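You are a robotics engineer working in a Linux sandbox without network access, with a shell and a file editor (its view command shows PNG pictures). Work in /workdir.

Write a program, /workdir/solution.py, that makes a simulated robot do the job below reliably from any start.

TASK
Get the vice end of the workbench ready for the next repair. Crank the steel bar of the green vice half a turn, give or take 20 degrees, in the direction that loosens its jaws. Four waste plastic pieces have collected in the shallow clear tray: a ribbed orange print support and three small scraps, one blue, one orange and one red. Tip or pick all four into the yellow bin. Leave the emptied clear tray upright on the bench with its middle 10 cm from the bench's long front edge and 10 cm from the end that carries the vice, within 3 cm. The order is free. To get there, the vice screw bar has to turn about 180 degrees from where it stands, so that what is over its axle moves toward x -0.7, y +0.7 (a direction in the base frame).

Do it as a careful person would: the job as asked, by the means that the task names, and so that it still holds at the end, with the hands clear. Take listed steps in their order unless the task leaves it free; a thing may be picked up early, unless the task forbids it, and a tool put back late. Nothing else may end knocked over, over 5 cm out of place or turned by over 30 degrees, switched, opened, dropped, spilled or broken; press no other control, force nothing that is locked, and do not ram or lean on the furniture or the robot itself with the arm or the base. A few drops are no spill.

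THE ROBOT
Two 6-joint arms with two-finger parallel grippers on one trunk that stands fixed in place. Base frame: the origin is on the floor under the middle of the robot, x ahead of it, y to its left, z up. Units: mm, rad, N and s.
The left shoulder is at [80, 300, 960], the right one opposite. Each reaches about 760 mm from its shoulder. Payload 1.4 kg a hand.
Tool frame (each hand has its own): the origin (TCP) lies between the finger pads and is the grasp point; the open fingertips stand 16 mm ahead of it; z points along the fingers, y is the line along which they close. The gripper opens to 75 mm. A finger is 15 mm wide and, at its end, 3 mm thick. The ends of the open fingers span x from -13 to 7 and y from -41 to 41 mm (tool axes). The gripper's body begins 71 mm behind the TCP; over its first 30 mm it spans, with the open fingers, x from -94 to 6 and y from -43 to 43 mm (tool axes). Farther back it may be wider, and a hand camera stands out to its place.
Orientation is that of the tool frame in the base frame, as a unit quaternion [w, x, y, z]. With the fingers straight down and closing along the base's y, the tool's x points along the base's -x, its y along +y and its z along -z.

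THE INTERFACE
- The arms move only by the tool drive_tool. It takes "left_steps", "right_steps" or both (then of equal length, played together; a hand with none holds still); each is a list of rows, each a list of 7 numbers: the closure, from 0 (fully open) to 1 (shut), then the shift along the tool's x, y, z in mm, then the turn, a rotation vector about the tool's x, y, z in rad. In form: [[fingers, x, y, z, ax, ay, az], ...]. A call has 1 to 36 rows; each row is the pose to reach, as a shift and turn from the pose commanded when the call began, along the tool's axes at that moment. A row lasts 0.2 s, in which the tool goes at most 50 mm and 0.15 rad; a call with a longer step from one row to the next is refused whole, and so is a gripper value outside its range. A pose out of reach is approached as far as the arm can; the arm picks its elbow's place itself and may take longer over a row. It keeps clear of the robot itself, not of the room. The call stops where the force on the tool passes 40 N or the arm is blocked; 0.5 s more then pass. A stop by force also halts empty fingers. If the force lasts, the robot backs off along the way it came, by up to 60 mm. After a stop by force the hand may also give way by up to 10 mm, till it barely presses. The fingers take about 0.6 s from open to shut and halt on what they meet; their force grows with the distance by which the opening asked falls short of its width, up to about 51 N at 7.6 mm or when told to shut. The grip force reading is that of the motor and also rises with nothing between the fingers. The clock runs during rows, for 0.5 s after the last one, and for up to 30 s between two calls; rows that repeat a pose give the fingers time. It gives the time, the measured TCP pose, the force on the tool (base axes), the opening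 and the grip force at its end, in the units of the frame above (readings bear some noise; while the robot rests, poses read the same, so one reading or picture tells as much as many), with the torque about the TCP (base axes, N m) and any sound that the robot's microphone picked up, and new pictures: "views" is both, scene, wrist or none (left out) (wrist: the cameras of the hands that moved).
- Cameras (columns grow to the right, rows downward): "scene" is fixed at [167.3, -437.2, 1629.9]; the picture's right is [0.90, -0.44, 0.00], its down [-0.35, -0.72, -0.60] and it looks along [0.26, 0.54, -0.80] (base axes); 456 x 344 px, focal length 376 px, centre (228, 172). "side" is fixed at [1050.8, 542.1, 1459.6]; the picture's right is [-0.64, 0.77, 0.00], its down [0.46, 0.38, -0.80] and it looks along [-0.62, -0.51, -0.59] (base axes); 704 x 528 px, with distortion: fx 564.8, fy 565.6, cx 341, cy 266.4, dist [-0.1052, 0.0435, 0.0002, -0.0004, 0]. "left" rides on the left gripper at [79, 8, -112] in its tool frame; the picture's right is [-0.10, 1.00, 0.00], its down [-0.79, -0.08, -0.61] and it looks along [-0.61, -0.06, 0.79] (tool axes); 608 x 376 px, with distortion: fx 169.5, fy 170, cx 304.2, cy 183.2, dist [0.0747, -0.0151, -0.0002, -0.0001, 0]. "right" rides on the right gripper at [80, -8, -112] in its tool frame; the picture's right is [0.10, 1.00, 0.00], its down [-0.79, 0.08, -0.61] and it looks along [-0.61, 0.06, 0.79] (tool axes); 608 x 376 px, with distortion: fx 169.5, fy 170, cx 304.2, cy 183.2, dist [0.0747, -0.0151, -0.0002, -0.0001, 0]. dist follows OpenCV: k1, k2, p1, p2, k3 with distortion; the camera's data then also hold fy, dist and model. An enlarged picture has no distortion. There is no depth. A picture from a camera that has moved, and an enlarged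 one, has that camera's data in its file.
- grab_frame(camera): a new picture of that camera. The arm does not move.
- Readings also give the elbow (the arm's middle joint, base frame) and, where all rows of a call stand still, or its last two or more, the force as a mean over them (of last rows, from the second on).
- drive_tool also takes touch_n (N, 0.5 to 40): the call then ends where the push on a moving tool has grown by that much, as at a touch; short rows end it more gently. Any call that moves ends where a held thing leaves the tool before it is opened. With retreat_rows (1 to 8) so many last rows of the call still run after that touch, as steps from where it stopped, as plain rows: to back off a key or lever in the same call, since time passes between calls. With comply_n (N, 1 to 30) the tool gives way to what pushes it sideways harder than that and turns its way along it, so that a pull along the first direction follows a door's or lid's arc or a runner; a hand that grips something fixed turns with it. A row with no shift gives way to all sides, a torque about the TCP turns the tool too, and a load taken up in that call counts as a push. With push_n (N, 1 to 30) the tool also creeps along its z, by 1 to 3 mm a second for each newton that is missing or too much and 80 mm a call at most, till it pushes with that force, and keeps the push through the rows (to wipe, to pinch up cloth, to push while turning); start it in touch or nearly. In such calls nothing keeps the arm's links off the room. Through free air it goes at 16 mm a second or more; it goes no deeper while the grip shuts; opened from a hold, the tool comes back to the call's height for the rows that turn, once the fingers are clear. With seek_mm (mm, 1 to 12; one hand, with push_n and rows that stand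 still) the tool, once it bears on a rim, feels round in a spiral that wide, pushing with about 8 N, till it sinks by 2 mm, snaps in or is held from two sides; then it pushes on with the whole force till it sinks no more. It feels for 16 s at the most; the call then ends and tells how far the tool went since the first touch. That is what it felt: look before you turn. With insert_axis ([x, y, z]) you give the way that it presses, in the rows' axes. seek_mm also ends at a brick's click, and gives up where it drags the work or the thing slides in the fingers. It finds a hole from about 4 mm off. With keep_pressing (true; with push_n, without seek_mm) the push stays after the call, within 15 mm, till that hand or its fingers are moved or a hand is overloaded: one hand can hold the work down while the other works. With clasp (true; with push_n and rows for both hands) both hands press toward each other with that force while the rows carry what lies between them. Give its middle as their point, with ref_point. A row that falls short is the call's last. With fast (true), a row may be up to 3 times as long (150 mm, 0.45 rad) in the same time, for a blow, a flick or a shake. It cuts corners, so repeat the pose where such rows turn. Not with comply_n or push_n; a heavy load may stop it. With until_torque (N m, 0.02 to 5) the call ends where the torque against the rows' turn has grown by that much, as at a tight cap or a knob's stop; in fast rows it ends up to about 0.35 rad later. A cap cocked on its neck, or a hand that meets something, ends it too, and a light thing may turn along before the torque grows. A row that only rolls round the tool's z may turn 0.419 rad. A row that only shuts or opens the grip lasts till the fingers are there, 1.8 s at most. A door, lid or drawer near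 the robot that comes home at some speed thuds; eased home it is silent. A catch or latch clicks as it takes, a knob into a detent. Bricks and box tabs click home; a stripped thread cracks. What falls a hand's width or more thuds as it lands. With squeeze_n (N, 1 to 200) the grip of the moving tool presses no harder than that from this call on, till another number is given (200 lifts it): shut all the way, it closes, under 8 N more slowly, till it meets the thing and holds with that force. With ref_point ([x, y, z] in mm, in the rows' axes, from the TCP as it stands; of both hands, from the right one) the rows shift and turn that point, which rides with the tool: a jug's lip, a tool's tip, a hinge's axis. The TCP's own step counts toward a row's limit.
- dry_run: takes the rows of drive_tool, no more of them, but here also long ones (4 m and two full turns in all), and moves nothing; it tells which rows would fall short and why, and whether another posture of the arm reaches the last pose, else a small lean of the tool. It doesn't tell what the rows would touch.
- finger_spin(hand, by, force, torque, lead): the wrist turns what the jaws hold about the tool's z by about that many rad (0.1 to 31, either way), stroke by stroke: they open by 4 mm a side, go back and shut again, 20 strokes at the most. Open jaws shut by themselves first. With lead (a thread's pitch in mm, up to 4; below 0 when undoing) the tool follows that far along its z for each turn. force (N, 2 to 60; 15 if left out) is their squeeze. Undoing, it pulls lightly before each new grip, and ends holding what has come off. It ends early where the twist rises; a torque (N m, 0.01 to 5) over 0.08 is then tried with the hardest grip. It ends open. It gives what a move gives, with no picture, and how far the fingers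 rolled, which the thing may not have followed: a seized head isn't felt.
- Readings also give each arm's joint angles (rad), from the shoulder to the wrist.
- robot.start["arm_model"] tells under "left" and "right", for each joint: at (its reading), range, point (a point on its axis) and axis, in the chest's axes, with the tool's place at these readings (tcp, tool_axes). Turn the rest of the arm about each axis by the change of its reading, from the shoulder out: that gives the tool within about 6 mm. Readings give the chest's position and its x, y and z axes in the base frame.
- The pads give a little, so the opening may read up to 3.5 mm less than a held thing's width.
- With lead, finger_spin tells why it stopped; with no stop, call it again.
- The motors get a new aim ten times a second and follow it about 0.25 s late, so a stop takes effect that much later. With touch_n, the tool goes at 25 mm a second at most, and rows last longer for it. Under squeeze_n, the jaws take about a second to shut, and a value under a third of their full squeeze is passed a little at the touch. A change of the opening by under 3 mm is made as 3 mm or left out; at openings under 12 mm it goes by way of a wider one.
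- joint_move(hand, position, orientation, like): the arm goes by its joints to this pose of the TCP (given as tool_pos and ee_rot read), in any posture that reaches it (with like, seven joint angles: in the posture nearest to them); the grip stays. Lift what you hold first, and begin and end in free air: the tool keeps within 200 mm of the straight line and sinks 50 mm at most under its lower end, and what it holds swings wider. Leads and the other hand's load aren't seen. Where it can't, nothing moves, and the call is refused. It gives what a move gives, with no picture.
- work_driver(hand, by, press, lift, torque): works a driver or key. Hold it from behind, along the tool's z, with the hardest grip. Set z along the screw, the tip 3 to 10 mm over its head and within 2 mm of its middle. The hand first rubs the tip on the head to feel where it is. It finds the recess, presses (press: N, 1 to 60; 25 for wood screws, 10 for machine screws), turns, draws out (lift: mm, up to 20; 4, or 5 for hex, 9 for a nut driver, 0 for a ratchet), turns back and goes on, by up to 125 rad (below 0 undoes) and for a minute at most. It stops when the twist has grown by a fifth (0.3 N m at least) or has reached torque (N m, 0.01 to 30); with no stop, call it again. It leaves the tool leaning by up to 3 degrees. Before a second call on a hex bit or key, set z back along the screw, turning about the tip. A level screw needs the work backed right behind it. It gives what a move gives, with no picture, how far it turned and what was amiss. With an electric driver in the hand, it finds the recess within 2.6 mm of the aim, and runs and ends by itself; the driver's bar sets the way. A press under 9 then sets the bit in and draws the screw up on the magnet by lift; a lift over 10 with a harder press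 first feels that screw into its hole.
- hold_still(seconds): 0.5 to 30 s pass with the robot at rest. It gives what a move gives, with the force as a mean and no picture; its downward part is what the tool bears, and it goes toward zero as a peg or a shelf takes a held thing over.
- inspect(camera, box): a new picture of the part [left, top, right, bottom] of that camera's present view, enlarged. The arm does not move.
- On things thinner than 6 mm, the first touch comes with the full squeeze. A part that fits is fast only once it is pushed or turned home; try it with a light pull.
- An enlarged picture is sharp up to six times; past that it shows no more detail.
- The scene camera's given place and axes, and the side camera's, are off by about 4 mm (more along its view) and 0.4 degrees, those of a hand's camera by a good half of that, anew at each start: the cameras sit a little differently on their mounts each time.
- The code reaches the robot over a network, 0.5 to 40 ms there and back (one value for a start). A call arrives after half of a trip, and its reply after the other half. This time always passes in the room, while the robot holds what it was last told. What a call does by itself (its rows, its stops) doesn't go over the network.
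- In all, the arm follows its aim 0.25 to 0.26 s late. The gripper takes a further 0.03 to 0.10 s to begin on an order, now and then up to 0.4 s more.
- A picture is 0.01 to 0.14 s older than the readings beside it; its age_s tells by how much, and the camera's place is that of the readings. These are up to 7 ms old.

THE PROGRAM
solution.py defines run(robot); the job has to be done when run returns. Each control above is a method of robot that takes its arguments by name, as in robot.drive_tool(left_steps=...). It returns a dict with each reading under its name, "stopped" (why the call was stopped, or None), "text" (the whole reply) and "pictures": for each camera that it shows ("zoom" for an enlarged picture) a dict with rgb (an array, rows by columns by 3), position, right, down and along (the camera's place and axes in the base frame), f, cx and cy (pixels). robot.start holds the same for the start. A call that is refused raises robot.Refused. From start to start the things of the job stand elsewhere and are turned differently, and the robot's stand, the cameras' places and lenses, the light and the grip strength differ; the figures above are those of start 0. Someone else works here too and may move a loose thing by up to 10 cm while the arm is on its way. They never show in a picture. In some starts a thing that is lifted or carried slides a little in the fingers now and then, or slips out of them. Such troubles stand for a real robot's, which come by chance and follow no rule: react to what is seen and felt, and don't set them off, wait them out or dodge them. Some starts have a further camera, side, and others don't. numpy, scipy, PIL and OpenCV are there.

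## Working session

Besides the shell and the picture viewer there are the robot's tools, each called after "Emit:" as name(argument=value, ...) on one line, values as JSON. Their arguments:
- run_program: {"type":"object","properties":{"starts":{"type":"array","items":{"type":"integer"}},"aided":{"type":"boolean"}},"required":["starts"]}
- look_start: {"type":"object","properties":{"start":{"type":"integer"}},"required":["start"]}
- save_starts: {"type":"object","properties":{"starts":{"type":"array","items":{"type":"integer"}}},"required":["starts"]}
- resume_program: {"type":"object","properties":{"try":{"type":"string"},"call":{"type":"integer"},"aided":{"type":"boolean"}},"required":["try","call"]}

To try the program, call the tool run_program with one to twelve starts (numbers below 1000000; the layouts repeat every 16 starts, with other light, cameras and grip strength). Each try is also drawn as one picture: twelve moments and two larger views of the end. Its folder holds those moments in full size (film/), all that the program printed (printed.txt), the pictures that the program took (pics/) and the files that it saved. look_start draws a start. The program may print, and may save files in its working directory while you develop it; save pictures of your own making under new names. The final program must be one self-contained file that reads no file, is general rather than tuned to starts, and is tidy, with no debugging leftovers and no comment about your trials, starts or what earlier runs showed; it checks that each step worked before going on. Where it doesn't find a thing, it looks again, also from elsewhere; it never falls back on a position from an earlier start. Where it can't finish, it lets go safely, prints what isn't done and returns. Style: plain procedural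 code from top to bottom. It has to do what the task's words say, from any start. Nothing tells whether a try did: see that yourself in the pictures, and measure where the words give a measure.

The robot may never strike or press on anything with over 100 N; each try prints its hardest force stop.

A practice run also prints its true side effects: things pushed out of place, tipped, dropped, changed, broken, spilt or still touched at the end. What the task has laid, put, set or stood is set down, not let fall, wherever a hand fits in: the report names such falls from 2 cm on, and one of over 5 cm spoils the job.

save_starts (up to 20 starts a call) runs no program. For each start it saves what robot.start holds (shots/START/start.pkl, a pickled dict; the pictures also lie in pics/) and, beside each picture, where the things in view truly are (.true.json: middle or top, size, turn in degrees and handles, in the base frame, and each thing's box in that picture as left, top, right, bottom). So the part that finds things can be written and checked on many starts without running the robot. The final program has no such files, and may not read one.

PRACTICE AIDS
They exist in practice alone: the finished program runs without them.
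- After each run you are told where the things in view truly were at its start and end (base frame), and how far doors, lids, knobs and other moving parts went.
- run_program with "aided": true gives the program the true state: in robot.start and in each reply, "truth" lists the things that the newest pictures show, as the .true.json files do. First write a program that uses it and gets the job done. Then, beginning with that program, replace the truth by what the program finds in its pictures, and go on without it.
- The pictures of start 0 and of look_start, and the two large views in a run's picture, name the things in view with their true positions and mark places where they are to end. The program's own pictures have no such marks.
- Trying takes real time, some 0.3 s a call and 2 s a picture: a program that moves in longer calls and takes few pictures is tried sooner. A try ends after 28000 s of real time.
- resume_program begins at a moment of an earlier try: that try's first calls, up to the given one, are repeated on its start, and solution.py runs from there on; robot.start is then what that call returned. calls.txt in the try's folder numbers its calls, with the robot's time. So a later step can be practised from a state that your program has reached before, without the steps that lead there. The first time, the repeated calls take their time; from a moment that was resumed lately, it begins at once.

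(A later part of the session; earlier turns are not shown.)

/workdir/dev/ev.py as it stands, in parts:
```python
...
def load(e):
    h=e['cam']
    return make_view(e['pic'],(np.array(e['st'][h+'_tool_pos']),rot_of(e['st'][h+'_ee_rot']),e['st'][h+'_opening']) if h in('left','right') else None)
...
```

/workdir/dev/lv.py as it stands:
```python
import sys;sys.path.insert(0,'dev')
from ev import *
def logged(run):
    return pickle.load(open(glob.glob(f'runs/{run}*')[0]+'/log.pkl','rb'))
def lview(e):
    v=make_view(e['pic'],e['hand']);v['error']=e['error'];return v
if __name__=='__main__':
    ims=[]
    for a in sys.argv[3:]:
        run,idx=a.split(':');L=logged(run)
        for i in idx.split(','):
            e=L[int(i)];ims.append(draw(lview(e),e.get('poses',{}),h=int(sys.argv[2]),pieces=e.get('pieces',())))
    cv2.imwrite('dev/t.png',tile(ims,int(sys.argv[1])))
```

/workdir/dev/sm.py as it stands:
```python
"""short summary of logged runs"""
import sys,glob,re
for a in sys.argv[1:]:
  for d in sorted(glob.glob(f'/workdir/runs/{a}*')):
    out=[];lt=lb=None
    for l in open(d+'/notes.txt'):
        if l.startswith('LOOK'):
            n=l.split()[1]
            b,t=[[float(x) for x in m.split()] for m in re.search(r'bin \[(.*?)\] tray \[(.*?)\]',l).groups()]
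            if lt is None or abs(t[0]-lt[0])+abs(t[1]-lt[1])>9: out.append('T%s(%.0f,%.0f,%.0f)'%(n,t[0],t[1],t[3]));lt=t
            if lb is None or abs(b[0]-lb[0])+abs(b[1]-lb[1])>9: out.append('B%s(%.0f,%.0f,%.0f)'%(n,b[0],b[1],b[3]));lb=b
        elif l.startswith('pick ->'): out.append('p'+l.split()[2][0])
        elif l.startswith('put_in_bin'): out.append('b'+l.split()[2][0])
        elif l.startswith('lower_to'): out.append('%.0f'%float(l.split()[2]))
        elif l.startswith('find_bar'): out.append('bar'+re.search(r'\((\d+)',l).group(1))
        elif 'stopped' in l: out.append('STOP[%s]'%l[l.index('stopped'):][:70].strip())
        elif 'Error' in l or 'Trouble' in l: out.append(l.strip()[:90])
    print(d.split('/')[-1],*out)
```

Emit:
run_program(starts=[64,65,66,67,68,69,70,71])

```text
start 64: the program ran to its end; ended at 255 s after 166 calls; force stops 0; side effects: none; picture: runs/013_start64/film.png
truly, at the start (base frame, mm): vice screw bar middle [527.0, -195.0, 896.0], turned to -0.0 degrees (shut 0.0, open 200.0); failed print scrap middle [521.0, 40.0, 860.0], turned 135.0 degrees; parts bin middle [640.0, 303.0, 912.0], turned -50.0 degrees; failed print scrap middle [479.0, 83.0, 860.0], turned 135.0 degrees; snapped print support middle [449.0, 53.0, 862.0], turned 135.0 degrees; failed print scrap middle [490.0, 9.0, 860.0], turned 135.0 degrees; clear parts tray middle [484.0, 46.0, 862.0], turned 135.0 degrees; workbench top [983.0, 445.0, 850.0], turned 135.0 degrees; bench light switch middle [388.0, 235.0, 780.0], turned to 12.0 degrees (shut -12.0, open 12.0); vice jaw middle [580.0, -142.0, 920.0], slid to -0.0 (shut 0.0, open 80.0); printed gear middle [707.0, 177.0, 854.0], turned 135.0 degrees; felt applicator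 middle [693.0, 85.0, 872.0], turned 145.0 degrees; failed print scrap middle [782.0, -311.0, 860.0], turned -150.0 degrees; small bolt middle [788.0, 263.0, 854.0], turned -25.0 degrees; scrap tray middle [806.0, -311.0, 870.0], turned 135.0 degrees; spray bottle middle [820.0, -184.0, 985.0], turned -135.0 degrees
truly, at the end (base frame, mm): vice screw bar middle [525.0, -197.0, 896.0], turned to 179.1 degrees (shut 0.0, open 200.0); failed print scrap middle [560.0, 315.0, 861.0], turned 36.0 degrees; parts bin middle [640.0, 303.0, 912.0], turned -50.0 degrees; failed print scrap middle [584.0, 317.0, 860.0], turned -39.0 degrees; snapped print support middle [588.0, 259.0, 862.0], turned 179.0 degrees; failed print scrap middle [635.0, 285.0, 860.0], turned 175.0 degrees; clear parts tray middle [421.0, 150.0, 862.0], turned 134.0 degrees; workbench top [983.0, 445.0, 850.0], turned 135.0 degrees; bench light switch middle [388.0, 235.0, 780.0], turned to 12.0 degrees (shut -12.0, open 12.0); vice jaw middle [577.0, -144.0, 920.0], slid to 3.0 (shut 0.0, open 80.0)
truly, parts that move: vice screw bar turns from 0 (shut) to 200 (open) degrees: -0 at the start, -0 to 179.1 on the way, 179.1 at the end; bench light switch turns from -12 (shut) to 12 (open) degrees: 12 at the start, 12 to 12 on the way, 12 at the end; vice jaw slides from 0 (shut) to 80 (open) mm: -0 at the start, -0 to 3 on the way, 3 at the end; bath dial turns from 0 (shut) to 120 (open) degrees: 0 at the start, 0 to 0 on the way, 0 at the end; spray bottle trigger turns from 0 (shut) to 20 (open) degrees: -0 at the start, -0 to -0 on the way, -0 at the end

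start 65: the program ran to its end; ended at 232 s after 141 calls; force stops 0; side effects: none; picture: runs/013_start65/film.png
truly, at the start (base frame, mm): vice screw bar middle [491.0, -159.0, 896.0], turned to -0.0 degrees (shut 0.0, open 200.0); failed print scrap middle [486.0, 76.0, 860.0], turned 135.0 degrees; parts bin middle [561.0, 343.0, 912.0], turned -75.0 degrees; failed print scrap middle [443.0, 118.0, 860.0], turned 135.0 degrees; snapped print support middle [414.0, 88.0, 862.0], turned 135.0 degrees; failed print scrap middle [455.0, 45.0, 860.0], turned 135.0 degrees; clear parts tray middle [449.0, 81.0, 862.0], turned 135.0 degrees; workbench top [948.0, 481.0, 850.0], turned 135.0 degrees; bench light switch middle [352.0, 270.0, 780.0], turned to 12.0 degrees (shut -12.0, open 12.0); vice jaw middle [544.0, -106.0, 920.0], slid to -0.0 (shut 0.0, open 80.0); scrap tray middle [771.0, -276.0, 870.0], turned 135.0 degrees; printed gear middle [672.0, 212.0, 854.0], turned 135.0 degrees; felt applicator middle [658.0, 120.0, 872.0], turned 145.0 degrees; spray bottle middle [785.0, -148.0, 985.0], turned -135.0 degrees; small bolt middle [752.0, 299.0, 854.0], turned -25.0 degrees
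truly, at the end (base frame, mm): vice screw bar middle [489.0, -161.0, 896.0], turned to 178.8 degrees (shut 0.0, open 200.0); failed print scrap middle [562.0, 402.0, 860.0], turned 77.0 degrees; parts bin middle [561.0, 343.0, 912.0], turned -75.0 degrees; failed print scrap middle [553.0, 375.0, 864.0], turned -136.0 degrees; snapped print support middle [550.0, 350.0, 863.0], turned 141.0 degrees; failed print scrap middle [585.0, 385.0, 860.0], turned 102.0 degrees; clear parts tray middle [385.0, 182.0, 862.0], turned 134.0 degrees; workbench top [948.0, 481.0, 850.0], turned 135.0 degrees; bench light switch middle [352.0, 270.0, 780.0], turned to 12.0 degrees (shut -12.0, open 12.0); vice jaw middle [542.0, -108.0, 920.0], slid to 3.0 (shut 0.0, open 80.0)
truly, parts that move: vice screw bar turns from 0 (shut) to 200 (open) degrees: -0 at the start, -0 to 178.8 on the way, 178.8 at the end; bench light switch turns from -12 (shut) to 12 (open) degrees: 12 at the start, 12 to 12 on the way, 12 at the end; vice jaw slides from 0 (shut) to 80 (open) mm: -0 at the start, -0 to 3 on the way, 3 at the end; bath dial turns from 0 (shut) to 120 (open) degrees: 0 at the start, 0 to 0 on the way, 0 at the end; spray bottle trigger turns from 0 (shut) to 20 (open) degrees: -0 at the start, -0 to -0 on the way, -0 at the end

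start 66: the program ran to its end; ended at 287 s after 188 calls; force stops 0; side effects: none; picture: runs/013_start66/film.png
truly, at the start (base frame, mm): vice screw bar middle [527.0, -265.0, 896.0], turned to -0.0 degrees (shut 0.0, open 200.0); failed print scrap middle [521.0, -30.0, 860.0], turned 135.0 degrees; parts bin middle [629.0, 272.0, 912.0], turned 34.0 degrees; failed print scrap middle [479.0, 12.0, 860.0], turned 135.0 degrees; snapped print support middle [449.0, -18.0, 862.0], turned 135.0 degrees; failed print scrap middle [490.0, -62.0, 860.0], turned 135.0 degrees; clear parts tray middle [484.0, -25.0, 862.0], turned 135.0 degrees; bench light switch middle [388.0, 164.0, 780.0], turned to 12.0 degrees (shut -12.0, open 12.0); vice jaw middle [580.0, -212.0, 920.0], slid to -0.0 (shut 0.0, open 80.0); printed gear middle [707.0, 106.0, 854.0], turned 135.0 degrees; small bolt middle [788.0, 193.0, 854.0], turned -25.0 degrees; felt applicator middle [693.0, 14.0, 872.0], turned 145.0 degrees; scrap tray middle [806.0, -382.0, 870.0], turned 135.0 degrees; spray bottle middle [820.0, -255.0, 985.0], turned -135.0 degrees
truly, at the end (base frame, mm): vice screw bar middle [525.0, -267.0, 896.0], turned to 179.1 degrees (shut 0.0, open 200.0); failed print scrap middle [609.0, 254.0, 860.0], turned -176.0 degrees; parts bin middle [629.0, 272.0, 912.0], turned 34.0 degrees; failed print scrap middle [635.0, 273.0, 860.0], turned -2.0 degrees; snapped print support middle [644.0, 258.0, 863.0], turned -124.0 degrees; failed print scrap middle [668.0, 224.0, 860.0], turned -145.0 degrees; clear parts tray middle [420.0, 76.0, 862.0], turned 134.0 degrees; bench light switch middle [388.0, 164.0, 780.0], turned to 12.0 degrees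 (shut -12.0, open 12.0); vice jaw middle [577.0, -215.0, 920.0], slid to 3.0 (shut 0.0, open 80.0)
truly, parts that move: vice screw bar turns from 0 (shut) to 200 (open) degrees: -0 at the start, -0 to 179.1 on the way, 179.1 at the end; bench light switch turns from -12 (shut) to 12 (open) degrees: 12 at the start, 12 to 12 on the way, 12 at the end; vice jaw slides from 0 (shut) to 80 (open) mm: -0 at the start, -0 to 3 on the way, 3 at the end; spray bottle trigger turns from 0 (shut) to 20 (open) degrees: -0 at the start, -0 to -0 on the way, -0 at the end; bath dial turns from 0 (shut) to 120 (open) degrees: 0 at the start, 0 to 0 on the way, 0 at the end
Not done (clear_waste): these pieces are not seen in the bin: blue

start 67: the program ran to its end; ended at 251 s after 158 calls; force stops 0; side effects: none; picture: runs/013_start67/film.png
truly, at the start (base frame, mm): vice screw bar middle [527.0, -195.0, 896.0], turned to -0.0 degrees (shut 0.0, open 200.0); failed print scrap middle [521.0, 40.0, 860.0], turned 135.0 degrees; parts bin middle [588.0, 327.0, 912.0], turned 147.0 degrees; failed print scrap middle [479.0, 83.0, 860.0], turned 135.0 degrees; snapped print support middle [449.0, 53.0, 862.0], turned 135.0 degrees; failed print scrap middle [490.0, 9.0, 860.0], turned 135.0 degrees; clear parts tray middle [484.0, 46.0, 862.0], turned 135.0 degrees; workbench top [983.0, 445.0, 850.0], turned 135.0 degrees; bench light switch middle [388.0, 235.0, 780.0], turned to 12.0 degrees (shut -12.0, open 12.0); vice jaw middle [580.0, -142.0, 920.0], slid to -0.0 (shut 0.0, open 80.0); failed print scrap middle [782.0, -311.0, 860.0], turned -150.0 degrees; scrap tray middle [806.0, -311.0, 870.0], turned 135.0 degrees; printed gear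 middle [707.0, 177.0, 854.0], turned 135.0 degrees; spray bottle middle [820.0, -184.0, 985.0], turned -135.0 degrees; felt applicator middle [693.0, 85.0, 872.0], turned 145.0 degrees
truly, at the end (base frame, mm): vice screw bar middle [525.0, -197.0, 896.0], turned to 178.5 degrees (shut 0.0, open 200.0); failed print scrap middle [639.0, 369.0, 861.0], turned 109.0 degrees; parts bin middle [588.0, 327.0, 912.0], turned 147.0 degrees; failed print scrap middle [528.0, 251.0, 860.0], turned 70.0 degrees; snapped print support middle [623.0, 349.0, 862.0], turned 108.0 degrees; failed print scrap middle [599.0, 340.0, 860.0], turned 121.0 degrees; clear parts tray middle [420.0, 151.0, 862.0], turned 136.0 degrees; workbench top [983.0, 445.0, 850.0], turned 135.0 degrees; bench light switch middle [388.0, 235.0, 780.0], turned to 12.0 degrees (shut -12.0, open 12.0); vice jaw middle [577.0, -144.0, 920.0], slid to 3.0 (shut 0.0, open 80.0)
truly, parts that move: vice screw bar turns from 0 (shut) to 200 (open) degrees: -0 at the start, -0 to 178.5 on the way, 178.5 at the end; bench light switch turns from -12 (shut) to 12 (open) degrees: 12 at the start, 12 to 12 on the way, 12 at the end; vice jaw slides from 0 (shut) to 80 (open) mm: -0 at the start, -0 to 3 on the way, 3 at the end; bath dial turns from 0 (shut) to 120 (open) degrees: 0 at the start, 0 to 0 on the way, 0 at the end; spray bottle trigger turns from 0 (shut) to 20 (open) degrees: -0 at the start, -0 to -0 on the way, -0 at the end

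start 68: the program ran to its end; ended at 223 s after 142 calls; force stops 0; side effects: none; picture: runs/013_start68/film.png
truly, at the start (base frame, mm): vice screw bar middle [491.0, -159.0, 896.0], turned to -0.0 degrees (shut 0.0, open 200.0); failed print scrap middle [486.0, 76.0, 860.0], turned 135.0 degrees; parts bin middle [556.0, 362.0, 912.0], turned 141.0 degrees; failed print scrap middle [443.0, 118.0, 860.0], turned 135.0 degrees; snapped print support middle [414.0, 88.0, 862.0], turned 135.0 degrees; failed print scrap middle [455.0, 45.0, 860.0], turned 135.0 degrees; clear parts tray middle [449.0, 81.0, 862.0], turned 135.0 degrees; workbench top [948.0, 481.0, 850.0], turned 135.0 degrees; bench light switch middle [352.0, 270.0, 780.0], turned to 12.0 degrees (shut -12.0, open 12.0); vice jaw middle [544.0, -106.0, 920.0], slid to -0.0 (shut 0.0, open 80.0); scrap tray middle [771.0, -276.0, 870.0], turned 135.0 degrees; printed gear middle [672.0, 212.0, 854.0], turned 135.0 degrees; felt applicator middle [658.0, 120.0, 872.0], turned 145.0 degrees; spray bottle middle [785.0, -148.0, 985.0], turned -135.0 degrees; small bolt middle [752.0, 299.0, 854.0], turned -25.0 degrees
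truly, at the end (base frame, mm): vice screw bar middle [489.0, -161.0, 896.0], turned to 183.7 degrees (shut 0.0, open 200.0); failed print scrap middle [547.0, 350.0, 860.0], turned -170.0 degrees; parts bin middle [556.0, 362.0, 912.0], turned 141.0 degrees; failed print scrap middle [594.0, 388.0, 864.0], turned -121.0 degrees; snapped print support middle [624.0, 351.0, 863.0], turned 49.0 degrees; failed print scrap middle [570.0, 438.0, 860.0], turned -2.0 degrees; clear parts tray middle [384.0, 180.0, 862.0], turned 133.0 degrees; workbench top [948.0, 481.0, 850.0], turned 135.0 degrees; bench light switch middle [352.0, 270.0, 780.0], turned to 12.0 degrees (shut -12.0, open 12.0); vice jaw middle [542.0, -109.0, 920.0], slid to 3.1 (shut 0.0, open 80.0)
truly, parts that move: vice screw bar turns from 0 (shut) to 200 (open) degrees: -0 at the start, -0 to 183.7 on the way, 183.7 at the end; bench light switch turns from -12 (shut) to 12 (open) degrees: 12 at the start, 12 to 12 on the way, 12 at the end; vice jaw slides from 0 (shut) to 80 (open) mm: -0 at the start, -0 to 3.1 on the way, 3.1 at the end; bath dial turns from 0 (shut) to 120 (open) degrees: 0 at the start, 0 to 0 on the way, 0 at the end; spray bottle trigger turns from 0 (shut) to 20 (open) degrees: -0 at the start, -0 to -0 on the way, -0 at the end

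start 69: the program ran to its end; ended at 340 s after 230 calls; force stops 0; side effects: none; picture: runs/013_start69/film.png
truly, at the start (base frame, mm): vice screw bar middle [562.0, -159.0, 896.0], turned to -0.0 degrees (shut 0.0, open 200.0); failed print scrap middle [556.0, 76.0, 860.0], turned 135.0 degrees; parts bin middle [617.0, 333.0, 912.0], turned -7.0 degrees; failed print scrap middle [514.0, 118.0, 860.0], turned 135.0 degrees; snapped print support middle [484.0, 88.0, 862.0], turned 135.0 degrees; failed print scrap middle [525.0, 45.0, 860.0], turned 135.0 degrees; clear parts tray middle [520.0, 81.0, 862.0], turned 135.0 degrees; workbench top [1018.0, 481.0, 850.0], turned 135.0 degrees; bench light switch middle [423.0, 270.0, 780.0], turned to 12.0 degrees (shut -12.0, open 12.0); vice jaw middle [615.0, -106.0, 920.0], slid to -0.0 (shut 0.0, open 80.0); printed gear middle [742.0, 212.0, 854.0], turned 135.0 degrees; felt applicator middle [728.0, 120.0, 872.0], turned 145.0 degrees; small bolt middle [823.0, 299.0, 854.0], turned -25.0 degrees; scrap tray middle [841.0, -276.0, 870.0], turned 135.0 degrees
truly, at the end (base frame, mm): vice screw bar middle [560.0, -161.0, 896.0], turned to 184.0 degrees (shut 0.0, open 200.0); failed print scrap middle [621.0, 293.0, 860.0], turned 168.0 degrees; parts bin middle [617.0, 333.0, 912.0], turned -7.0 degrees; failed print scrap middle [640.0, 341.0, 864.0], turned -146.0 degrees; snapped print support middle [598.0, 323.0, 874.0], turned -115.0 degrees; failed print scrap middle [637.0, 314.0, 860.0], turned -177.0 degrees; clear parts tray middle [455.0, 179.0, 862.0], turned 133.0 degrees; workbench top [1018.0, 481.0, 850.0], turned 135.0 degrees; bench light switch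 middle [423.0, 270.0, 780.0], turned to 12.0 degrees (shut -12.0, open 12.0); vice jaw middle [613.0, -109.0, 920.0], slid to 3.1 (shut 0.0, open 80.0)
truly, parts that move: vice screw bar turns from 0 (shut) to 200 (open) degrees: -0 at the start, -0 to 184 on the way, 184 at the end; bench light switch turns from -12 (shut) to 12 (open) degrees: 12 at the start, 12 to 12 on the way, 12 at the end; vice jaw slides from 0 (shut) to 80 (open) mm: -0 at the start, -0 to 3.1 on the way, 3.1 at the end; spray bottle trigger turns from 0 (shut) to 20 (open) degrees: -0 at the start, -0 to -0 on the way, -0 at the end; bath dial turns from 0 (shut) to 120 (open) degrees: 0 at the start, 0 to 0 on the way, 0 at the end

start 70: the program ran to its end; ended at 246 s after 160 calls; force stops 1, the hardest at 40 N; side effects: none; picture: runs/013_start70/film.png
truly, at the start (base frame, mm): vice screw bar middle [527.0, -265.0, 896.0], turned to -0.0 degrees (shut 0.0, open 200.0); failed print scrap middle [521.0, -30.0, 860.0], turned 135.0 degrees; parts bin middle [571.0, 234.0, 912.0], turned -2.0 degrees; failed print scrap middle [479.0, 12.0, 860.0], turned 135.0 degrees; snapped print support middle [449.0, -18.0, 862.0], turned 135.0 degrees; failed print scrap middle [490.0, -62.0, 860.0], turned 135.0 degrees; clear parts tray middle [484.0, -25.0, 862.0], turned 135.0 degrees; workbench top [983.0, 375.0, 850.0], turned 135.0 degrees; bench light switch middle [388.0, 164.0, 780.0], turned to 12.0 degrees (shut -12.0, open 12.0); vice jaw middle [580.0, -212.0, 920.0], slid to -0.0 (shut 0.0, open 80.0); printed gear middle [707.0, 106.0, 854.0], turned 135.0 degrees; failed print scrap middle [782.0, -382.0, 860.0], turned -150.0 degrees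; small bolt middle [788.0, 193.0, 854.0], turned -25.0 degrees; felt applicator middle [693.0, 14.0, 872.0], turned 145.0 degrees; scrap tray middle [806.0, -382.0, 870.0], turned 135.0 degrees; spray bottle middle [820.0, -255.0, 985.0], turned -135.0 degrees
truly, at the end (base frame, mm): vice screw bar middle [525.0, -267.0, 896.0], turned to 176.0 degrees (shut 0.0, open 200.0); failed print scrap middle [597.0, 212.0, 860.0], turned -8.0 degrees; parts bin middle [571.0, 234.0, 912.0], turned -2.0 degrees; failed print scrap middle [535.0, 313.0, 860.0], turned -139.0 degrees; snapped print support middle [520.0, 218.0, 862.0], turned -73.0 degrees; failed print scrap middle [602.0, 244.0, 860.0], turned -6.0 degrees; clear parts tray middle [419.0, 73.0, 862.0], turned 134.0 degrees; workbench top [983.0, 375.0, 850.0], turned 135.0 degrees; vice jaw middle [577.0, -215.0, 920.0], slid to 2.9 (shut 0.0, open 80.0); bench light switch middle [388.0, 164.0, 780.0], turned to 12.0 degrees (shut -12.0, open 12.0)
truly, parts that move: vice screw bar turns from 0 (shut) to 200 (open) degrees: -0 at the start, -0 to 176 on the way, 176 at the end; bench light switch turns from -12 (shut) to 12 (open) degrees: 12 at the start, 12 to 12 on the way, 12 at the end; vice jaw slides from 0 (shut) to 80 (open) mm: -0 at the start, -0 to 2.9 on the way, 2.9 at the end; bath dial turns from 0 (shut) to 120 (open) degrees: 0 at the start, 0 to 0 on the way, 0 at the end; spray bottle trigger turns from 0 (shut) to 20 (open) degrees: -0 at the start, -0 to -0 on the way, -0 at the end

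start 71: the program ran to its end; ended at 238 s after 152 calls; force stops 0; side effects: none; picture: runs/013_start71/film.png
truly, at the start (base frame, mm): vice screw bar middle [527.0, -265.0, 896.0], turned to -0.0 degrees (shut 0.0, open 200.0); failed print scrap middle [521.0, -30.0, 860.0], turned 135.0 degrees; parts bin middle [549.0, 196.0, 912.0], turned -95.0 degrees; failed print scrap middle [479.0, 12.0, 860.0], turned 135.0 degrees; snapped print support middle [449.0, -18.0, 862.0], turned 135.0 degrees; failed print scrap middle [490.0, -62.0, 860.0], turned 135.0 degrees; clear parts tray middle [484.0, -25.0, 862.0], turned 135.0 degrees; workbench top [983.0, 375.0, 850.0], turned 135.0 degrees; bench light switch middle [388.0, 164.0, 780.0], turned to 12.0 degrees (shut -12.0, open 12.0); vice jaw middle [580.0, -212.0, 920.0], slid to -0.0 (shut 0.0, open 80.0); failed print scrap middle [782.0, -382.0, 860.0], turned -150.0 degrees; scrap tray middle [806.0, -382.0, 870.0], turned 135.0 degrees; spray bottle middle [820.0, -255.0, 985.0], turned -135.0 degrees; felt applicator middle [693.0, 14.0, 872.0], turned 145.0 degrees; printed gear middle [707.0, 106.0, 854.0], turned 135.0 degrees
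truly, at the end (base frame, mm): vice screw bar middle [525.0, -267.0, 896.0], turned to 174.3 degrees (shut 0.0, open 200.0); failed print scrap middle [608.0, 161.0, 861.0], turned 28.0 degrees; parts bin middle [549.0, 196.0, 912.0], turned -95.0 degrees; failed print scrap middle [576.0, 182.0, 860.0], turned 150.0 degrees; snapped print support middle [576.0, 229.0, 862.0], turned 22.0 degrees; failed print scrap middle [512.0, 199.0, 860.0], turned 173.0 degrees; clear parts tray middle [417.0, 66.0, 862.0], turned 166.0 degrees; workbench top [983.0, 375.0, 850.0], turned 135.0 degrees; bench light switch middle [388.0, 164.0, 780.0], turned to 12.0 degrees (shut -12.0, open 12.0); vice jaw middle [577.0, -214.0, 920.0], slid to 2.9 (shut 0.0, open 80.0)
truly, parts that move: vice screw bar turns from 0 (shut) to 200 (open) degrees: -0 at the start, -0 to 177.5 on the way, 174.3 at the end; bench light switch turns from -12 (shut) to 12 (open) degrees: 12 at the start, 12 to 12 on the way, 12 at the end; vice jaw slides from 0 (shut) to 80 (open) mm: -0 at the start, -0 to 3 on the way, 2.9 at the end; bath dial turns from 0 (shut) to 120 (open) degrees: 0 at the start, 0 to 0 on the way, 0 at the end; spray bottle trigger turns from 0 (shut) to 20 (open) degrees: -0 at the start, -0 to -0 on the way, -0 at the end
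```

```bash
cd /workdir && python dev/sm.py 013; grep -n -B12 -A8 "stopped" runs/013_start70/notes.txt | cut -c1-260
```

```text
013_start64 T3(482,41,135) B3(639,301,310) -1 pT B5(650,311,311) bT T7(486,46,136) 1 pT bT T11(482,42,136) 2 pT B14(726,384,307) B19(650,314,310) bT T21(488,46,134) 1 pT B24(642,310,311) bT T25(493,52,134) 1 T29(420,148,133) bar0 bar179
013_start65 T3(452,74,135) B3(566,336,285) -1 pT bT 3 pT bT -2 pT bT T15(462,80,135) -3 pT bT T19(468,84,135) 1 T23(391,177,134) bar0 bar179
013_start66 T3(486,-24,135) B3(634,278,33) 2 pT bT 2 pT bT T12(498,-31,135) 3 pT STOP[stopped in row 6 (left hand): the held thing left the tool; the comman] bF T17(493,-21,138) 0 pT B19(734,162,235) T24(501,-18,132) B24(631,281,33) bT 3 T37(423,79,134) bar0 bar179
013_start67 T3(485,42,135) B3(590,326,147) -1 pT bT T8(493,40,136) 0 pT bT T11(497,49,137) -0 pT B14(704,437,297) T19(504,58,138) B19(586,324,147) bT 3 pT bT 3 T29(421,150,136) bar0 bar179
013_start68 T3(455,78,136) B3(562,363,141) 0 pT bT 1 pT bT T11(463,82,136) -1 pT bT T15(469,87,135) T16(461,88,137) -1 pT B18(555,356,141) bT T19(474,90,135) B20(560,362,141) 2 T23(391,179,133) bar0 bar4
013_start69 T3(520,77,135) B3(619,332,353) T4(510,79,134) -2 pT B6(725,231,609) B11(618,337,353) bT T13(520,77,134) T14(520,68,225) pF T15(518,76,314) T16(528,66,314) 4 pT T21(520,84,138) bT T24(510,79,137) 2 pT bT T27(518,77,135) -1 pT B34(710,443,635) B39(619,335,352) B40(666,301,582) B45(619,336,352) bT 1 T51(458,179,133) bar179 bar4
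013_start70 T3(484,-23,135) B3(571,239,-2) T4(477,-21,135) -2 pT bT T7(488,-21,136) -2 pT bT -3 pT bT 1 pT bT T22(494,-18,135) -2 T23(420,75,134) bar0 STOP[stopped in row 2 (right hand): the force on the tool passed its limit] bar93 bar176
013_start71 T3(487,-28,135) B3(554,194,264) T4(478,-23,134) 1 pT bT T7(494,-23,136) 3 pT bT 0 pT bT T15(505,-18,135) T16(497,-16,136) 1 pT bT T19(506,-18,135) 2 T23(422,67,166) bar0 bar174
153-LOOK 24 right [-4.1 -1.3  3.1  4.7  4.6 -0.8] {} {'bench': 0.89, 'vice': 0.74, 'bin': 0.89} bin [569.8 236.8 853.1  -1.5] tray [420.3  74.8 853.1 133.7] 0.4s
154-find_bar -> (0.0, np.float32(0.3347104)) 0.2s
155-  197.1 r 1 [ 447. -252.  911.] err [ 6.1 -1.1  6.3] 1.3 F [0.5, -1.0, 1.3] op 35.0   
156-  pieces
157-LOOK 25 right [-6.1  0.3  6.3  4.2  5.2  0.1] {} {'bench': 0.38, 'vice': 0.7, 'bin': 0.0} bin [569.8 236.8 853.1  -1.5] tray [420.3  74.8 853.1 133.7] 0.1s
158-  199.6 r 1 [ 467. -235.  905.] err [-2.2 -0.3 -3.6] 0.5 F [-3.0, 0.5, 3.9] op 35.0   
159-  200.5 r 1 [ 467. -235.  905.] err [-0.1  1.  -3.6] 0.6 F [-0.8, -0.2, -1.6] op 35.0   
160-  201.4 r 1 [ 467. -235.  905.] err [-0.   0.2 -2.4] 0.6 F [-0.2, -0.8, -2.5] op 35.0   
161-  203.6 r 1 [ 489. -218.  899.] err [-0.4 -1.3  9. ] 1.5 F [-3.1, -1.5, 1.6] op 35.0 {'pace': 4.5}  
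162-set_fingers -> 9.0 0.0s
163-  209.0 r 10 [ 502. -231.  856.] err [-2.3 -1.7 11.1] 1.8 F [-8.8, -3.4, 3.8] op 9.0   
164-  211.8 r 10 [ 533. -261.  839.] err [-4.7  0.5  7. ] 3.3 F [-15.0, -6.3, 7.9] op 9.0   
165:  212.6 r 10 [ 563. -290.  858.] err [-34.4  29.6 -11.7] 43.4 F [0.6, -0.9, -0.2] op 9.0  stopped in row 2 (right hand): the force on the tool passed its limit at 40 N (the reading 
166-set_fingers -> 36.0 0.0s
167-  215.5 r 1 [ 488. -296.  855.] err [ 2.2  1.1 -3.7] 0.7 F [1.8, 0.4, -3.7] op 36.0   
168-crank_stroke -> 91.0 0.2s
169-  217.2 r 1 [ 475. -319.  989.] err [-3.   0.6 -2.3] 0.5 F [1.6, 0.3, -2.9] op 36.0   
170-  pieces
171-LOOK 26 right [-4.7 -2.9  0.3  4.8  4.4 -1. ] {} {'bench': 0.84, 'vice': 0.84, 'bin': 0.9} bin [569.8 236.8 853.1  -1.5] tray [420.3  74.8 853.1 133.7] 0.3s
172-find_bar -> (93.0, np.float32(0.29618618)) 0.2s
173-  220.5 r 1 [ 492. -296.  851.] err [ 4.6 -5.   9.1] 2.0 F [-0.7, 0.4, 2.0] op 36.0   
```

```bash
cd /workdir && grep -n -B22 -A12 "put_in_bin -> False" runs/013_start66/notes.txt | cut -c1-230
```

```text
69-LOOK 12 left [ 0.4  9.  -3.5  0.7  0.6  1.9] {'tray': 1.0} {'bench': 0.45, 'vice': 0.82, 'bin': 0.0, 'tray': 0.71} bin [631.4 280.4 847.1  34.1] tray [498.  -30.7 847.1 134.7] 0.2s
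70-plan_pick [522.5 -21.9 867.6] pitch 28 y [0.7 0.7 0. ] (np.float64(33.57425498962402),) 0.3s
71-   90.1 l 1 [522. -22. 905.] err [ -2.3   2.6 -17. ] 2.1 F [7.0, -5.7, 0.7] op 34.8   
72-   91.8 l 1 [522. -22. 905.] err [ 2.4 -0.2  1.9] 0.6 F [4.3, -4.5, 0.5] op 34.8   
73-   94.8 l 1 [522. -22. 860.] err [ 0.8  0.1 11. ] 0.8 F [1.4, -2.5, 1.7] op 34.8 {'pace': 4.5}  
74-lower_to_touch -> 2.9680278652258494 0.0s
75-set_fingers -> 13.4 0.0s
76-   98.7 l 1 [524. -23. 916.] err [ 0.9 -0.2  3.9] 0.7 F [-8.1, 5.3, -1.7] op 13.4   
77-pick -> True 0.8s
78-  100.2 l 1 [ 525.  -23. 1025.] err [  1.1  -0.9 -15.7] 2.1 F [-1.2, 0.9, -2.3] op 13.4   
79-  101.2 l 1 [ 525.  -23. 1025.] err [-0.4 -0.4  0.1] 0.4 F [2.7, -2.2, -0.6] op 13.4   
80-  103.9 l 1 [ 561.  283. 1060.] err [ 1.2  0.5 10.1] 1.5 F [-4.6, 0.3, -2.6] op 13.4   
81-  pieces o[651. 263.][41. 17.]bin o[673. 235.][19. 16.]bin
82-LOOK 13 left [-0.1  4.6 -2.1 -0.2  0.   1.5] {'bin': 0.94} {'bench': 1.0, 'vice': 0.0, 'bin': 0.78} bin [630.9 278.1 847.1  33.2] tray [498.  -30.7 847.1 134.7] 0.2s
83-plan_release [652.8 244.6 967.1] pitch 48 y [-0.3  0.9 -0.4] () 0.5s
84-  107.3 l 1 [ 653.  245. 1025.] err [-26.8  13.7   3.1] 10.4 F [-11.8, 1.1, -6.7] op 0.0  stopped in row 6 (left hand): the held thing left the tool; the commanded pose is now the  
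85-  pieces o[659. 272.][23. 16.]bin r[678. 237.][11. 17.]bin
86-LOOK 14 left [-0.   4.7 -2.6 -0.3  0.1  1.5] {'bin': 0.51} {'bench': 0.0, 'vice': 0.0, 'bin': 0.65} bin [635.7 276.5 847.1  30.9] tray [498.  -30.7 847.1 134.7] 0.9s
87-  110.4 l 1 [ 653.  245. 1025.] err [-0.6  0.4  9.2] 0.8 F [3.5, 0.0, 2.8] op 0.0   
88-  112.4 l 1 [ 566.  279. 1060.] err [ 0.4 -2.8 -4.7] 0.6 F [4.3, -0.5, 2.8] op 0.0   
89-  pieces o[662. 250.][28. 54.]bin
90-LOOK 15 left [ 0.3  4.3 -2.9 -0.5  0.1  1.7] {'bin': 0.96} {'bench': 1.0, 'vice': 0.0, 'bin': 0.87} bin [629.6 277.5 847.1  34. ] tray [498.  -30.7 847.1 134.7] 0.2s
91:put_in_bin -> False 1.9s
92-  116.4 l 1 [ 450.    5. 1025.] err [1.6 2.1 1. ] 0.3 F [-3.2, 2.1, -1.8] op 0.0   
93-  pieces o[489.  14.][16. 19.]
94-LOOK 16 left [ 3.4  8.1 -3.3  0.4  0.1  1.9] {'tray': 0.99} {'bench': 0.98, 'vice': 0.8, 'bin': 0.98, 'tray': 0.94} bin [629.6 277.5 847.1  34. ] tray [495.2 -24.9 847.1 135.1] 0.3s
95-plan_pick [484.2  18.6 867.9] pitch 20 y [0.7 0.7 0. ] (np.float64(35.88510990142822),) 0.3s
96-  119.2 l 1 [ 484.   19. 1025.] err [-2.9 -1.1  2.3] 0.2 F [-0.3, -0.1, 0.3] op 36.1   
97-  120.7 l 1 [484.  19. 913.] err [-1.2  1.9 -0.8] 0.3 F [-7.9, 5.0, -2.4] op 36.1   
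98-  pieces o[487.  16.][16. 19.]
99-LOOK 17 left [ 1.1  7.7 -4.2  0.5  0.6  1.5] {'tray': 0.95} {'bench': 0.77, 'vice': 0.38, 'bin': 0.0, 'tray': 0.66} bin [629.6 277.5 847.1  34. ] tray [493.2 -21.3 847.1 137.9] 0.2s
100-plan_pick [479.7  17.5 867.9] pitch 20 y [0.7 0.7 0. ] (np.float64(35.84132385253906),) 0.3s
101-  123.3 l 1 [480.  18. 905.] err [2.5 0.1 3.8] 0.1 F [2.2, -1.3, 2.5] op 36.1   
102-  126.2 l 1 [480.  18. 860.] err [ 0.5 -0.4  8.3] 0.3 F [5.3, -2.3, 7.4] op 36.1 {'pace': 4.5}  
103-lower_to_touch -> 0.26627552106174335 0.0s
```

```bash
cd /workdir && grep -n -A22 "LOOK 13 " runs/013_start69/notes.txt | cut -c1-230; python dev/lv.py 4 380 013_start69:6,13,14,16 013_start64:5,14 013_start66:14,19
```

```text
48:LOOK 13 left [ -2.8   7.9 -12.9   2.    2.8   2.3] {'tray': 0.91} {'bench': 1.0, 'vice': 0.83, 'bin': 0.9, 'tray': 0.85} bin [617.6 336.8 847.  352.7] tray [519.5  76.9 847.  134.3] 0.3s
49-plan_pick [551.1  77.7 867.7] pitch 20 y [0.7 0.7 0. ] (np.float64(31.818675994873047),) 0.3s
50-   69.8 l 1 [ 551.   78. 1025.] err [-4.  -2.6  2.2] 0.2 F [-4.7, 0.9, -2.3] op 31.5   
51-   71.3 l 1 [551.  78. 913.] err [ 4.1 -5.   3.9] 1.6 F [-7.0, 2.7, -0.9] op 31.5   
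52-  pieces o[508.  64.][24. 44.] o[545.  97.][19. 24.]
53-LOOK 14 left [ -2.5   8.8 -13.6   2.3   2.9   2.6] {'tray': 0.67} {'bench': 0.5, 'vice': 0.0, 'bin': 0.0, 'tray': 0.57} bin [617.6 336.8 847.  352.7] tray [519.9  67.6 847.  224.7] 0.5s
54-pick -> False 0.8s
55-   74.4 l 1 [ 552.   76. 1025.] err [ -0.6   2.9 -21.3] 3.5 F [14.6, -5.7, 3.7] op 31.5   
56-   75.3 l 1 [ 552.   76. 1025.] err [ 2.6 -0.5 15.9] 2.7 F [7.5, -3.6, 4.2] op 31.5   
57-   76.2 l 1 [ 552.   76. 1025.] err [ 0.2  0.4 12.8] 1.8 F [5.3, -2.5, 4.5] op 31.5   
58-   77.7 l 1 [ 466.   95. 1025.] err [  1.5  -0.8 -13.7] 1.7 F [5.1, -1.8, 2.5] op 31.5   
59-   78.6 l 1 [ 466.   95. 1025.] err [-1.2  0.7 -3.1] 0.9 F [3.4, -1.8, 0.4] op 31.5   
60-  pieces o[482.  86.][18. 37.] o[513. 116.][15. 19.] o[555. 241.][34.  7.]bin b[556.  74.][12. 18.]
61-LOOK 15 left [ -2.5   8.8 -13.1   1.9   3.2   2.2] {'tray': 0.9} {'bench': 1.0, 'vice': 0.85, 'bin': 0.92, 'tray': 0.6} bin [617.6 336.8 847.  352.7] tray [518.4  76.2 847.  314. ] 0.6s
62-plan_pick [551.2  78.1 867.7] pitch 20 y [0.7 0.7 0. ] (np.float64(32.06124687194824),) 0.3s
63-   82.1 l 1 [ 551.   78. 1025.] err [-3.  -0.7 14.7] 1.4 F [0.4, -0.1, -0.5] op 31.5   
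64-   83.0 l 1 [ 551.   78. 1025.] err [-0.2  0.7  4. ] 0.4 F [0.2, -0.1, 1.8] op 31.5   
65-   84.5 l 1 [551.  78. 913.] err [ 3.1 -0.5 -0.2] 1.0 F [-11.4, 4.8, -2.6] op 31.5   
66-  pieces o[484.  82.][20. 38.] o[516. 112.][16. 20.] b[559.  69.][14. 19.]
67-LOOK 16 left [ -5.6   7.9 -13.1   1.7   3.7   1.8] {'tray': 0.97} {'bench': 0.9, 'vice': 0.15, 'bin': 0.0, 'tray': 0.72} bin [617.6 336.8 847.  352.7] tray [527.5  65.8 847.  314.3] 0.2s
68-plan_pick [550.6  71.7 867.4] pitch 28 y [0.7 0.7 0. ] (np.float64(33.530874252319336),) 0.3s
69-   87.2 l 1 [551.  72. 904.] err [ -1.3   1.2 -17.1] 2.4 F [11.3, -4.7, 0.9] op 34.6   
70-   88.9 l 1 [551.  72. 904.] err [-0.7 -0.1 -0.8] 0.3 F [1.7, -1.4, -1.5] op 34.6   
```

View /workdir/dev/t.png

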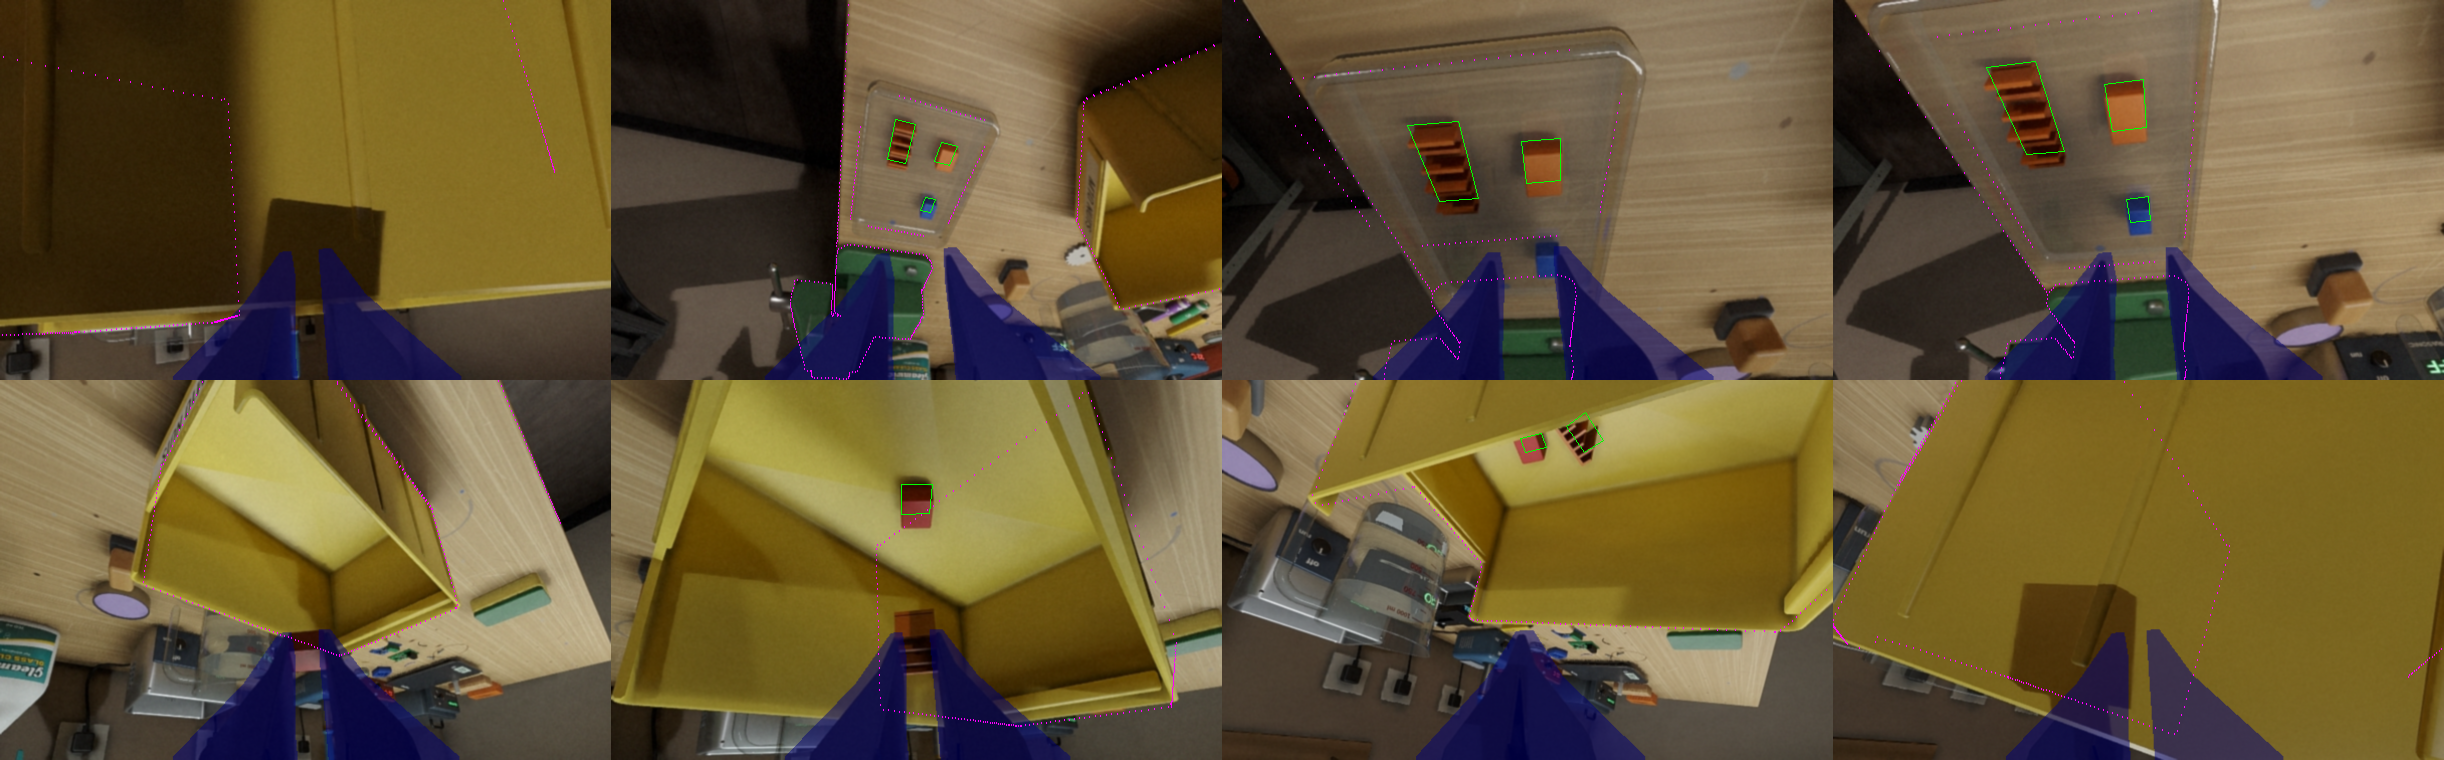

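```bash
cd /workdir && awk '$2>69 && $2<75' runs/013_start69/calls.txt; cat > solution.py <<'E'
import pickle, numpy as np
def run(robot):
    out=[]
    r=robot.start
    for k in range(6):
        p=robot.inspect(camera='left', box=[114,0,494,235])
        out.append((r['left_tool_pos'],r['left_ee_rot'],r['left_opening'],p['pictures']['zoom']))
        print(r['time'],r['left_tool_pos'],r['left_joint angles'],r['left_contact_force'],p['pictures']['zoom']['position'],p['pictures']['zoom']['age_s'])
        if k in (1,3,4): r=robot.hold_still(seconds=0.5)
    pickle.dump(out,open('out.pkl','wb'))
E
```

```text
48 69.8 s drive_tool
49 71.3 s drive_tool
50 72.3 s hold_still
51 72.3 s inspect
52 74.4 s drive_tool
```

Emit:
resume_program(try="013_start69", call=50)

```text
start 69: the program ran to its end; ended at 75 s after 9 calls; force stops 0; side effects: none; picture: runs/014_start69/film.png
truly, at the start (base frame, mm): vice screw bar middle [562.0, -159.0, 896.0], turned to -0.0 degrees (shut 0.0, open 200.0); failed print scrap middle [556.0, 76.0, 860.0], turned 135.0 degrees; parts bin middle [617.0, 333.0, 912.0], turned -7.0 degrees; failed print scrap middle [514.0, 118.0, 860.0], turned 135.0 degrees; snapped print support middle [484.0, 88.0, 862.0], turned 135.0 degrees; failed print scrap middle [525.0, 45.0, 860.0], turned 135.0 degrees; clear parts tray middle [520.0, 81.0, 862.0], turned 135.0 degrees; workbench top [1018.0, 481.0, 850.0], turned 135.0 degrees; bench light switch middle [423.0, 270.0, 780.0], turned to 12.0 degrees (shut -12.0, open 12.0); vice jaw middle [615.0, -106.0, 920.0], slid to -0.0 (shut 0.0, open 80.0); printed gear middle [742.0, 212.0, 854.0], turned 135.0 degrees; felt applicator middle [728.0, 120.0,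 872.0], turned 145.0 degrees; small bolt middle [823.0, 299.0, 854.0], turned -25.0 degrees; scrap tray middle [841.0, -276.0, 870.0], turned 135.0 degrees
truly, at the end (base frame, mm): vice screw bar middle [562.0, -159.0, 896.0], turned to -0.0 degrees (shut 0.0, open 200.0); failed print scrap middle [556.0, 73.0, 860.0], turned 135.0 degrees; parts bin middle [617.0, 333.0, 912.0], turned -7.0 degrees; failed print scrap middle [514.0, 115.0, 860.0], turned 135.0 degrees; snapped print support middle [484.0, 85.0, 862.0], turned 135.0 degrees; failed print scrap middle [639.0, 317.0, 860.0], turned -176.0 degrees; clear parts tray middle [519.0, 78.0, 862.0], turned 135.0 degrees; workbench top [1018.0, 481.0, 850.0], turned 135.0 degrees; felt applicator middle [728.0, 120.0, 872.0], turned 145.0 degrees; vice jaw middle [615.0, -106.0, 920.0], slid to -0.0 (shut 0.0, open 80.0); printed gear middle [742.0, 212.0, 854.0], turned 135.0 degrees; bench light switch middle [423.0, 270.0, 780.0], turned to 12.0 degrees (shut -12.0, open 12.0); bed glue tin middle [810.0, 60.0, 860.0], turned 135.0 degrees; measuring jug middle [863.0, 198.0, 922.0], turned -135.0 degrees; small bolt middle [823.0, 299.0, 854.0], turned -25.0 degrees; bath dial middle [908.0, 96.0, 887.0], turned to 0.0 degrees (shut 0.0, open 120.0)
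truly, parts that move: vice screw bar turns from 0 (shut) to 200 (open) degrees: -0 at the start, -0 to -0 on the way, -0 at the end; bench light switch turns from -12 (shut) to 12 (open) degrees: 12 at the start, 12 to 12 on the way, 12 at the end; vice jaw slides from 0 (shut) to 80 (open) mm: -0 at the start, -0 to -0 on the way, -0 at the end; spray bottle trigger turns from 0 (shut) to 20 (open) degrees: -0 at the start, -0 to -0 on the way, -0 at the end; bath dial turns from 0 (shut) to 120 (open) degrees: 0 at the start, 0 to 0 on the way, 0 at the end
72.3 [554.4, 66.5, 925.6] [0.424, 1.096, 0.0, 0.377, 1.276, 1.419, -0.365] [-7.8, 2.6, -1.2] [478.7 157.8 995.3] 0.033
72.3 [554.4, 66.5, 925.6] [0.424, 1.096, 0.0, 0.377, 1.276, 1.419, -0.365] [-7.8, 2.6, -1.2] [478.7 157.8 995.3] 0.053
73.3 [547.7, 69.7, 912.3] [0.424, 1.096, 0.0, 0.422, 1.278, 1.419, -0.365] [-24.5, 10.4, -9.0] [475.  159.5 987.1] 0.028
73.3 [547.7, 69.7, 912.3] [0.424, 1.096, 0.0, 0.422, 1.278, 1.419, -0.365] [-24.5, 10.4, -9.0] [475.  159.5 987.1] 0.038
74.3 [547.8, 69.7, 912.3] [0.424, 1.098, 0.0, 0.422, 1.278, 1.419, -0.365] [-24.5, 10.7, -8.0] [475.  159.5 987. ] 0.047
75.4 [547.8, 69.8, 912.2] [0.424, 1.098, 0.0, 0.422, 1.278, 1.419, -0.365] [-24.7, 9.4, -7.3] [475.  159.6 987. ] 0.031
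```

```bash
cd /workdir && python - <<'E'
import pickle,cv2,numpy as np
o=pickle.load(open('runs/014_start69/out.pkl','rb'))
ims=[cv2.resize(np.ascontiguousarray(e[3]['rgb'][...,::-1]),(500,310)) for e in o]
cv2.imwrite('dev/t.png',np.vstack([np.hstack(ims[:3]),np.hstack(ims[3:])]))
E
```

```text
(no output)
```

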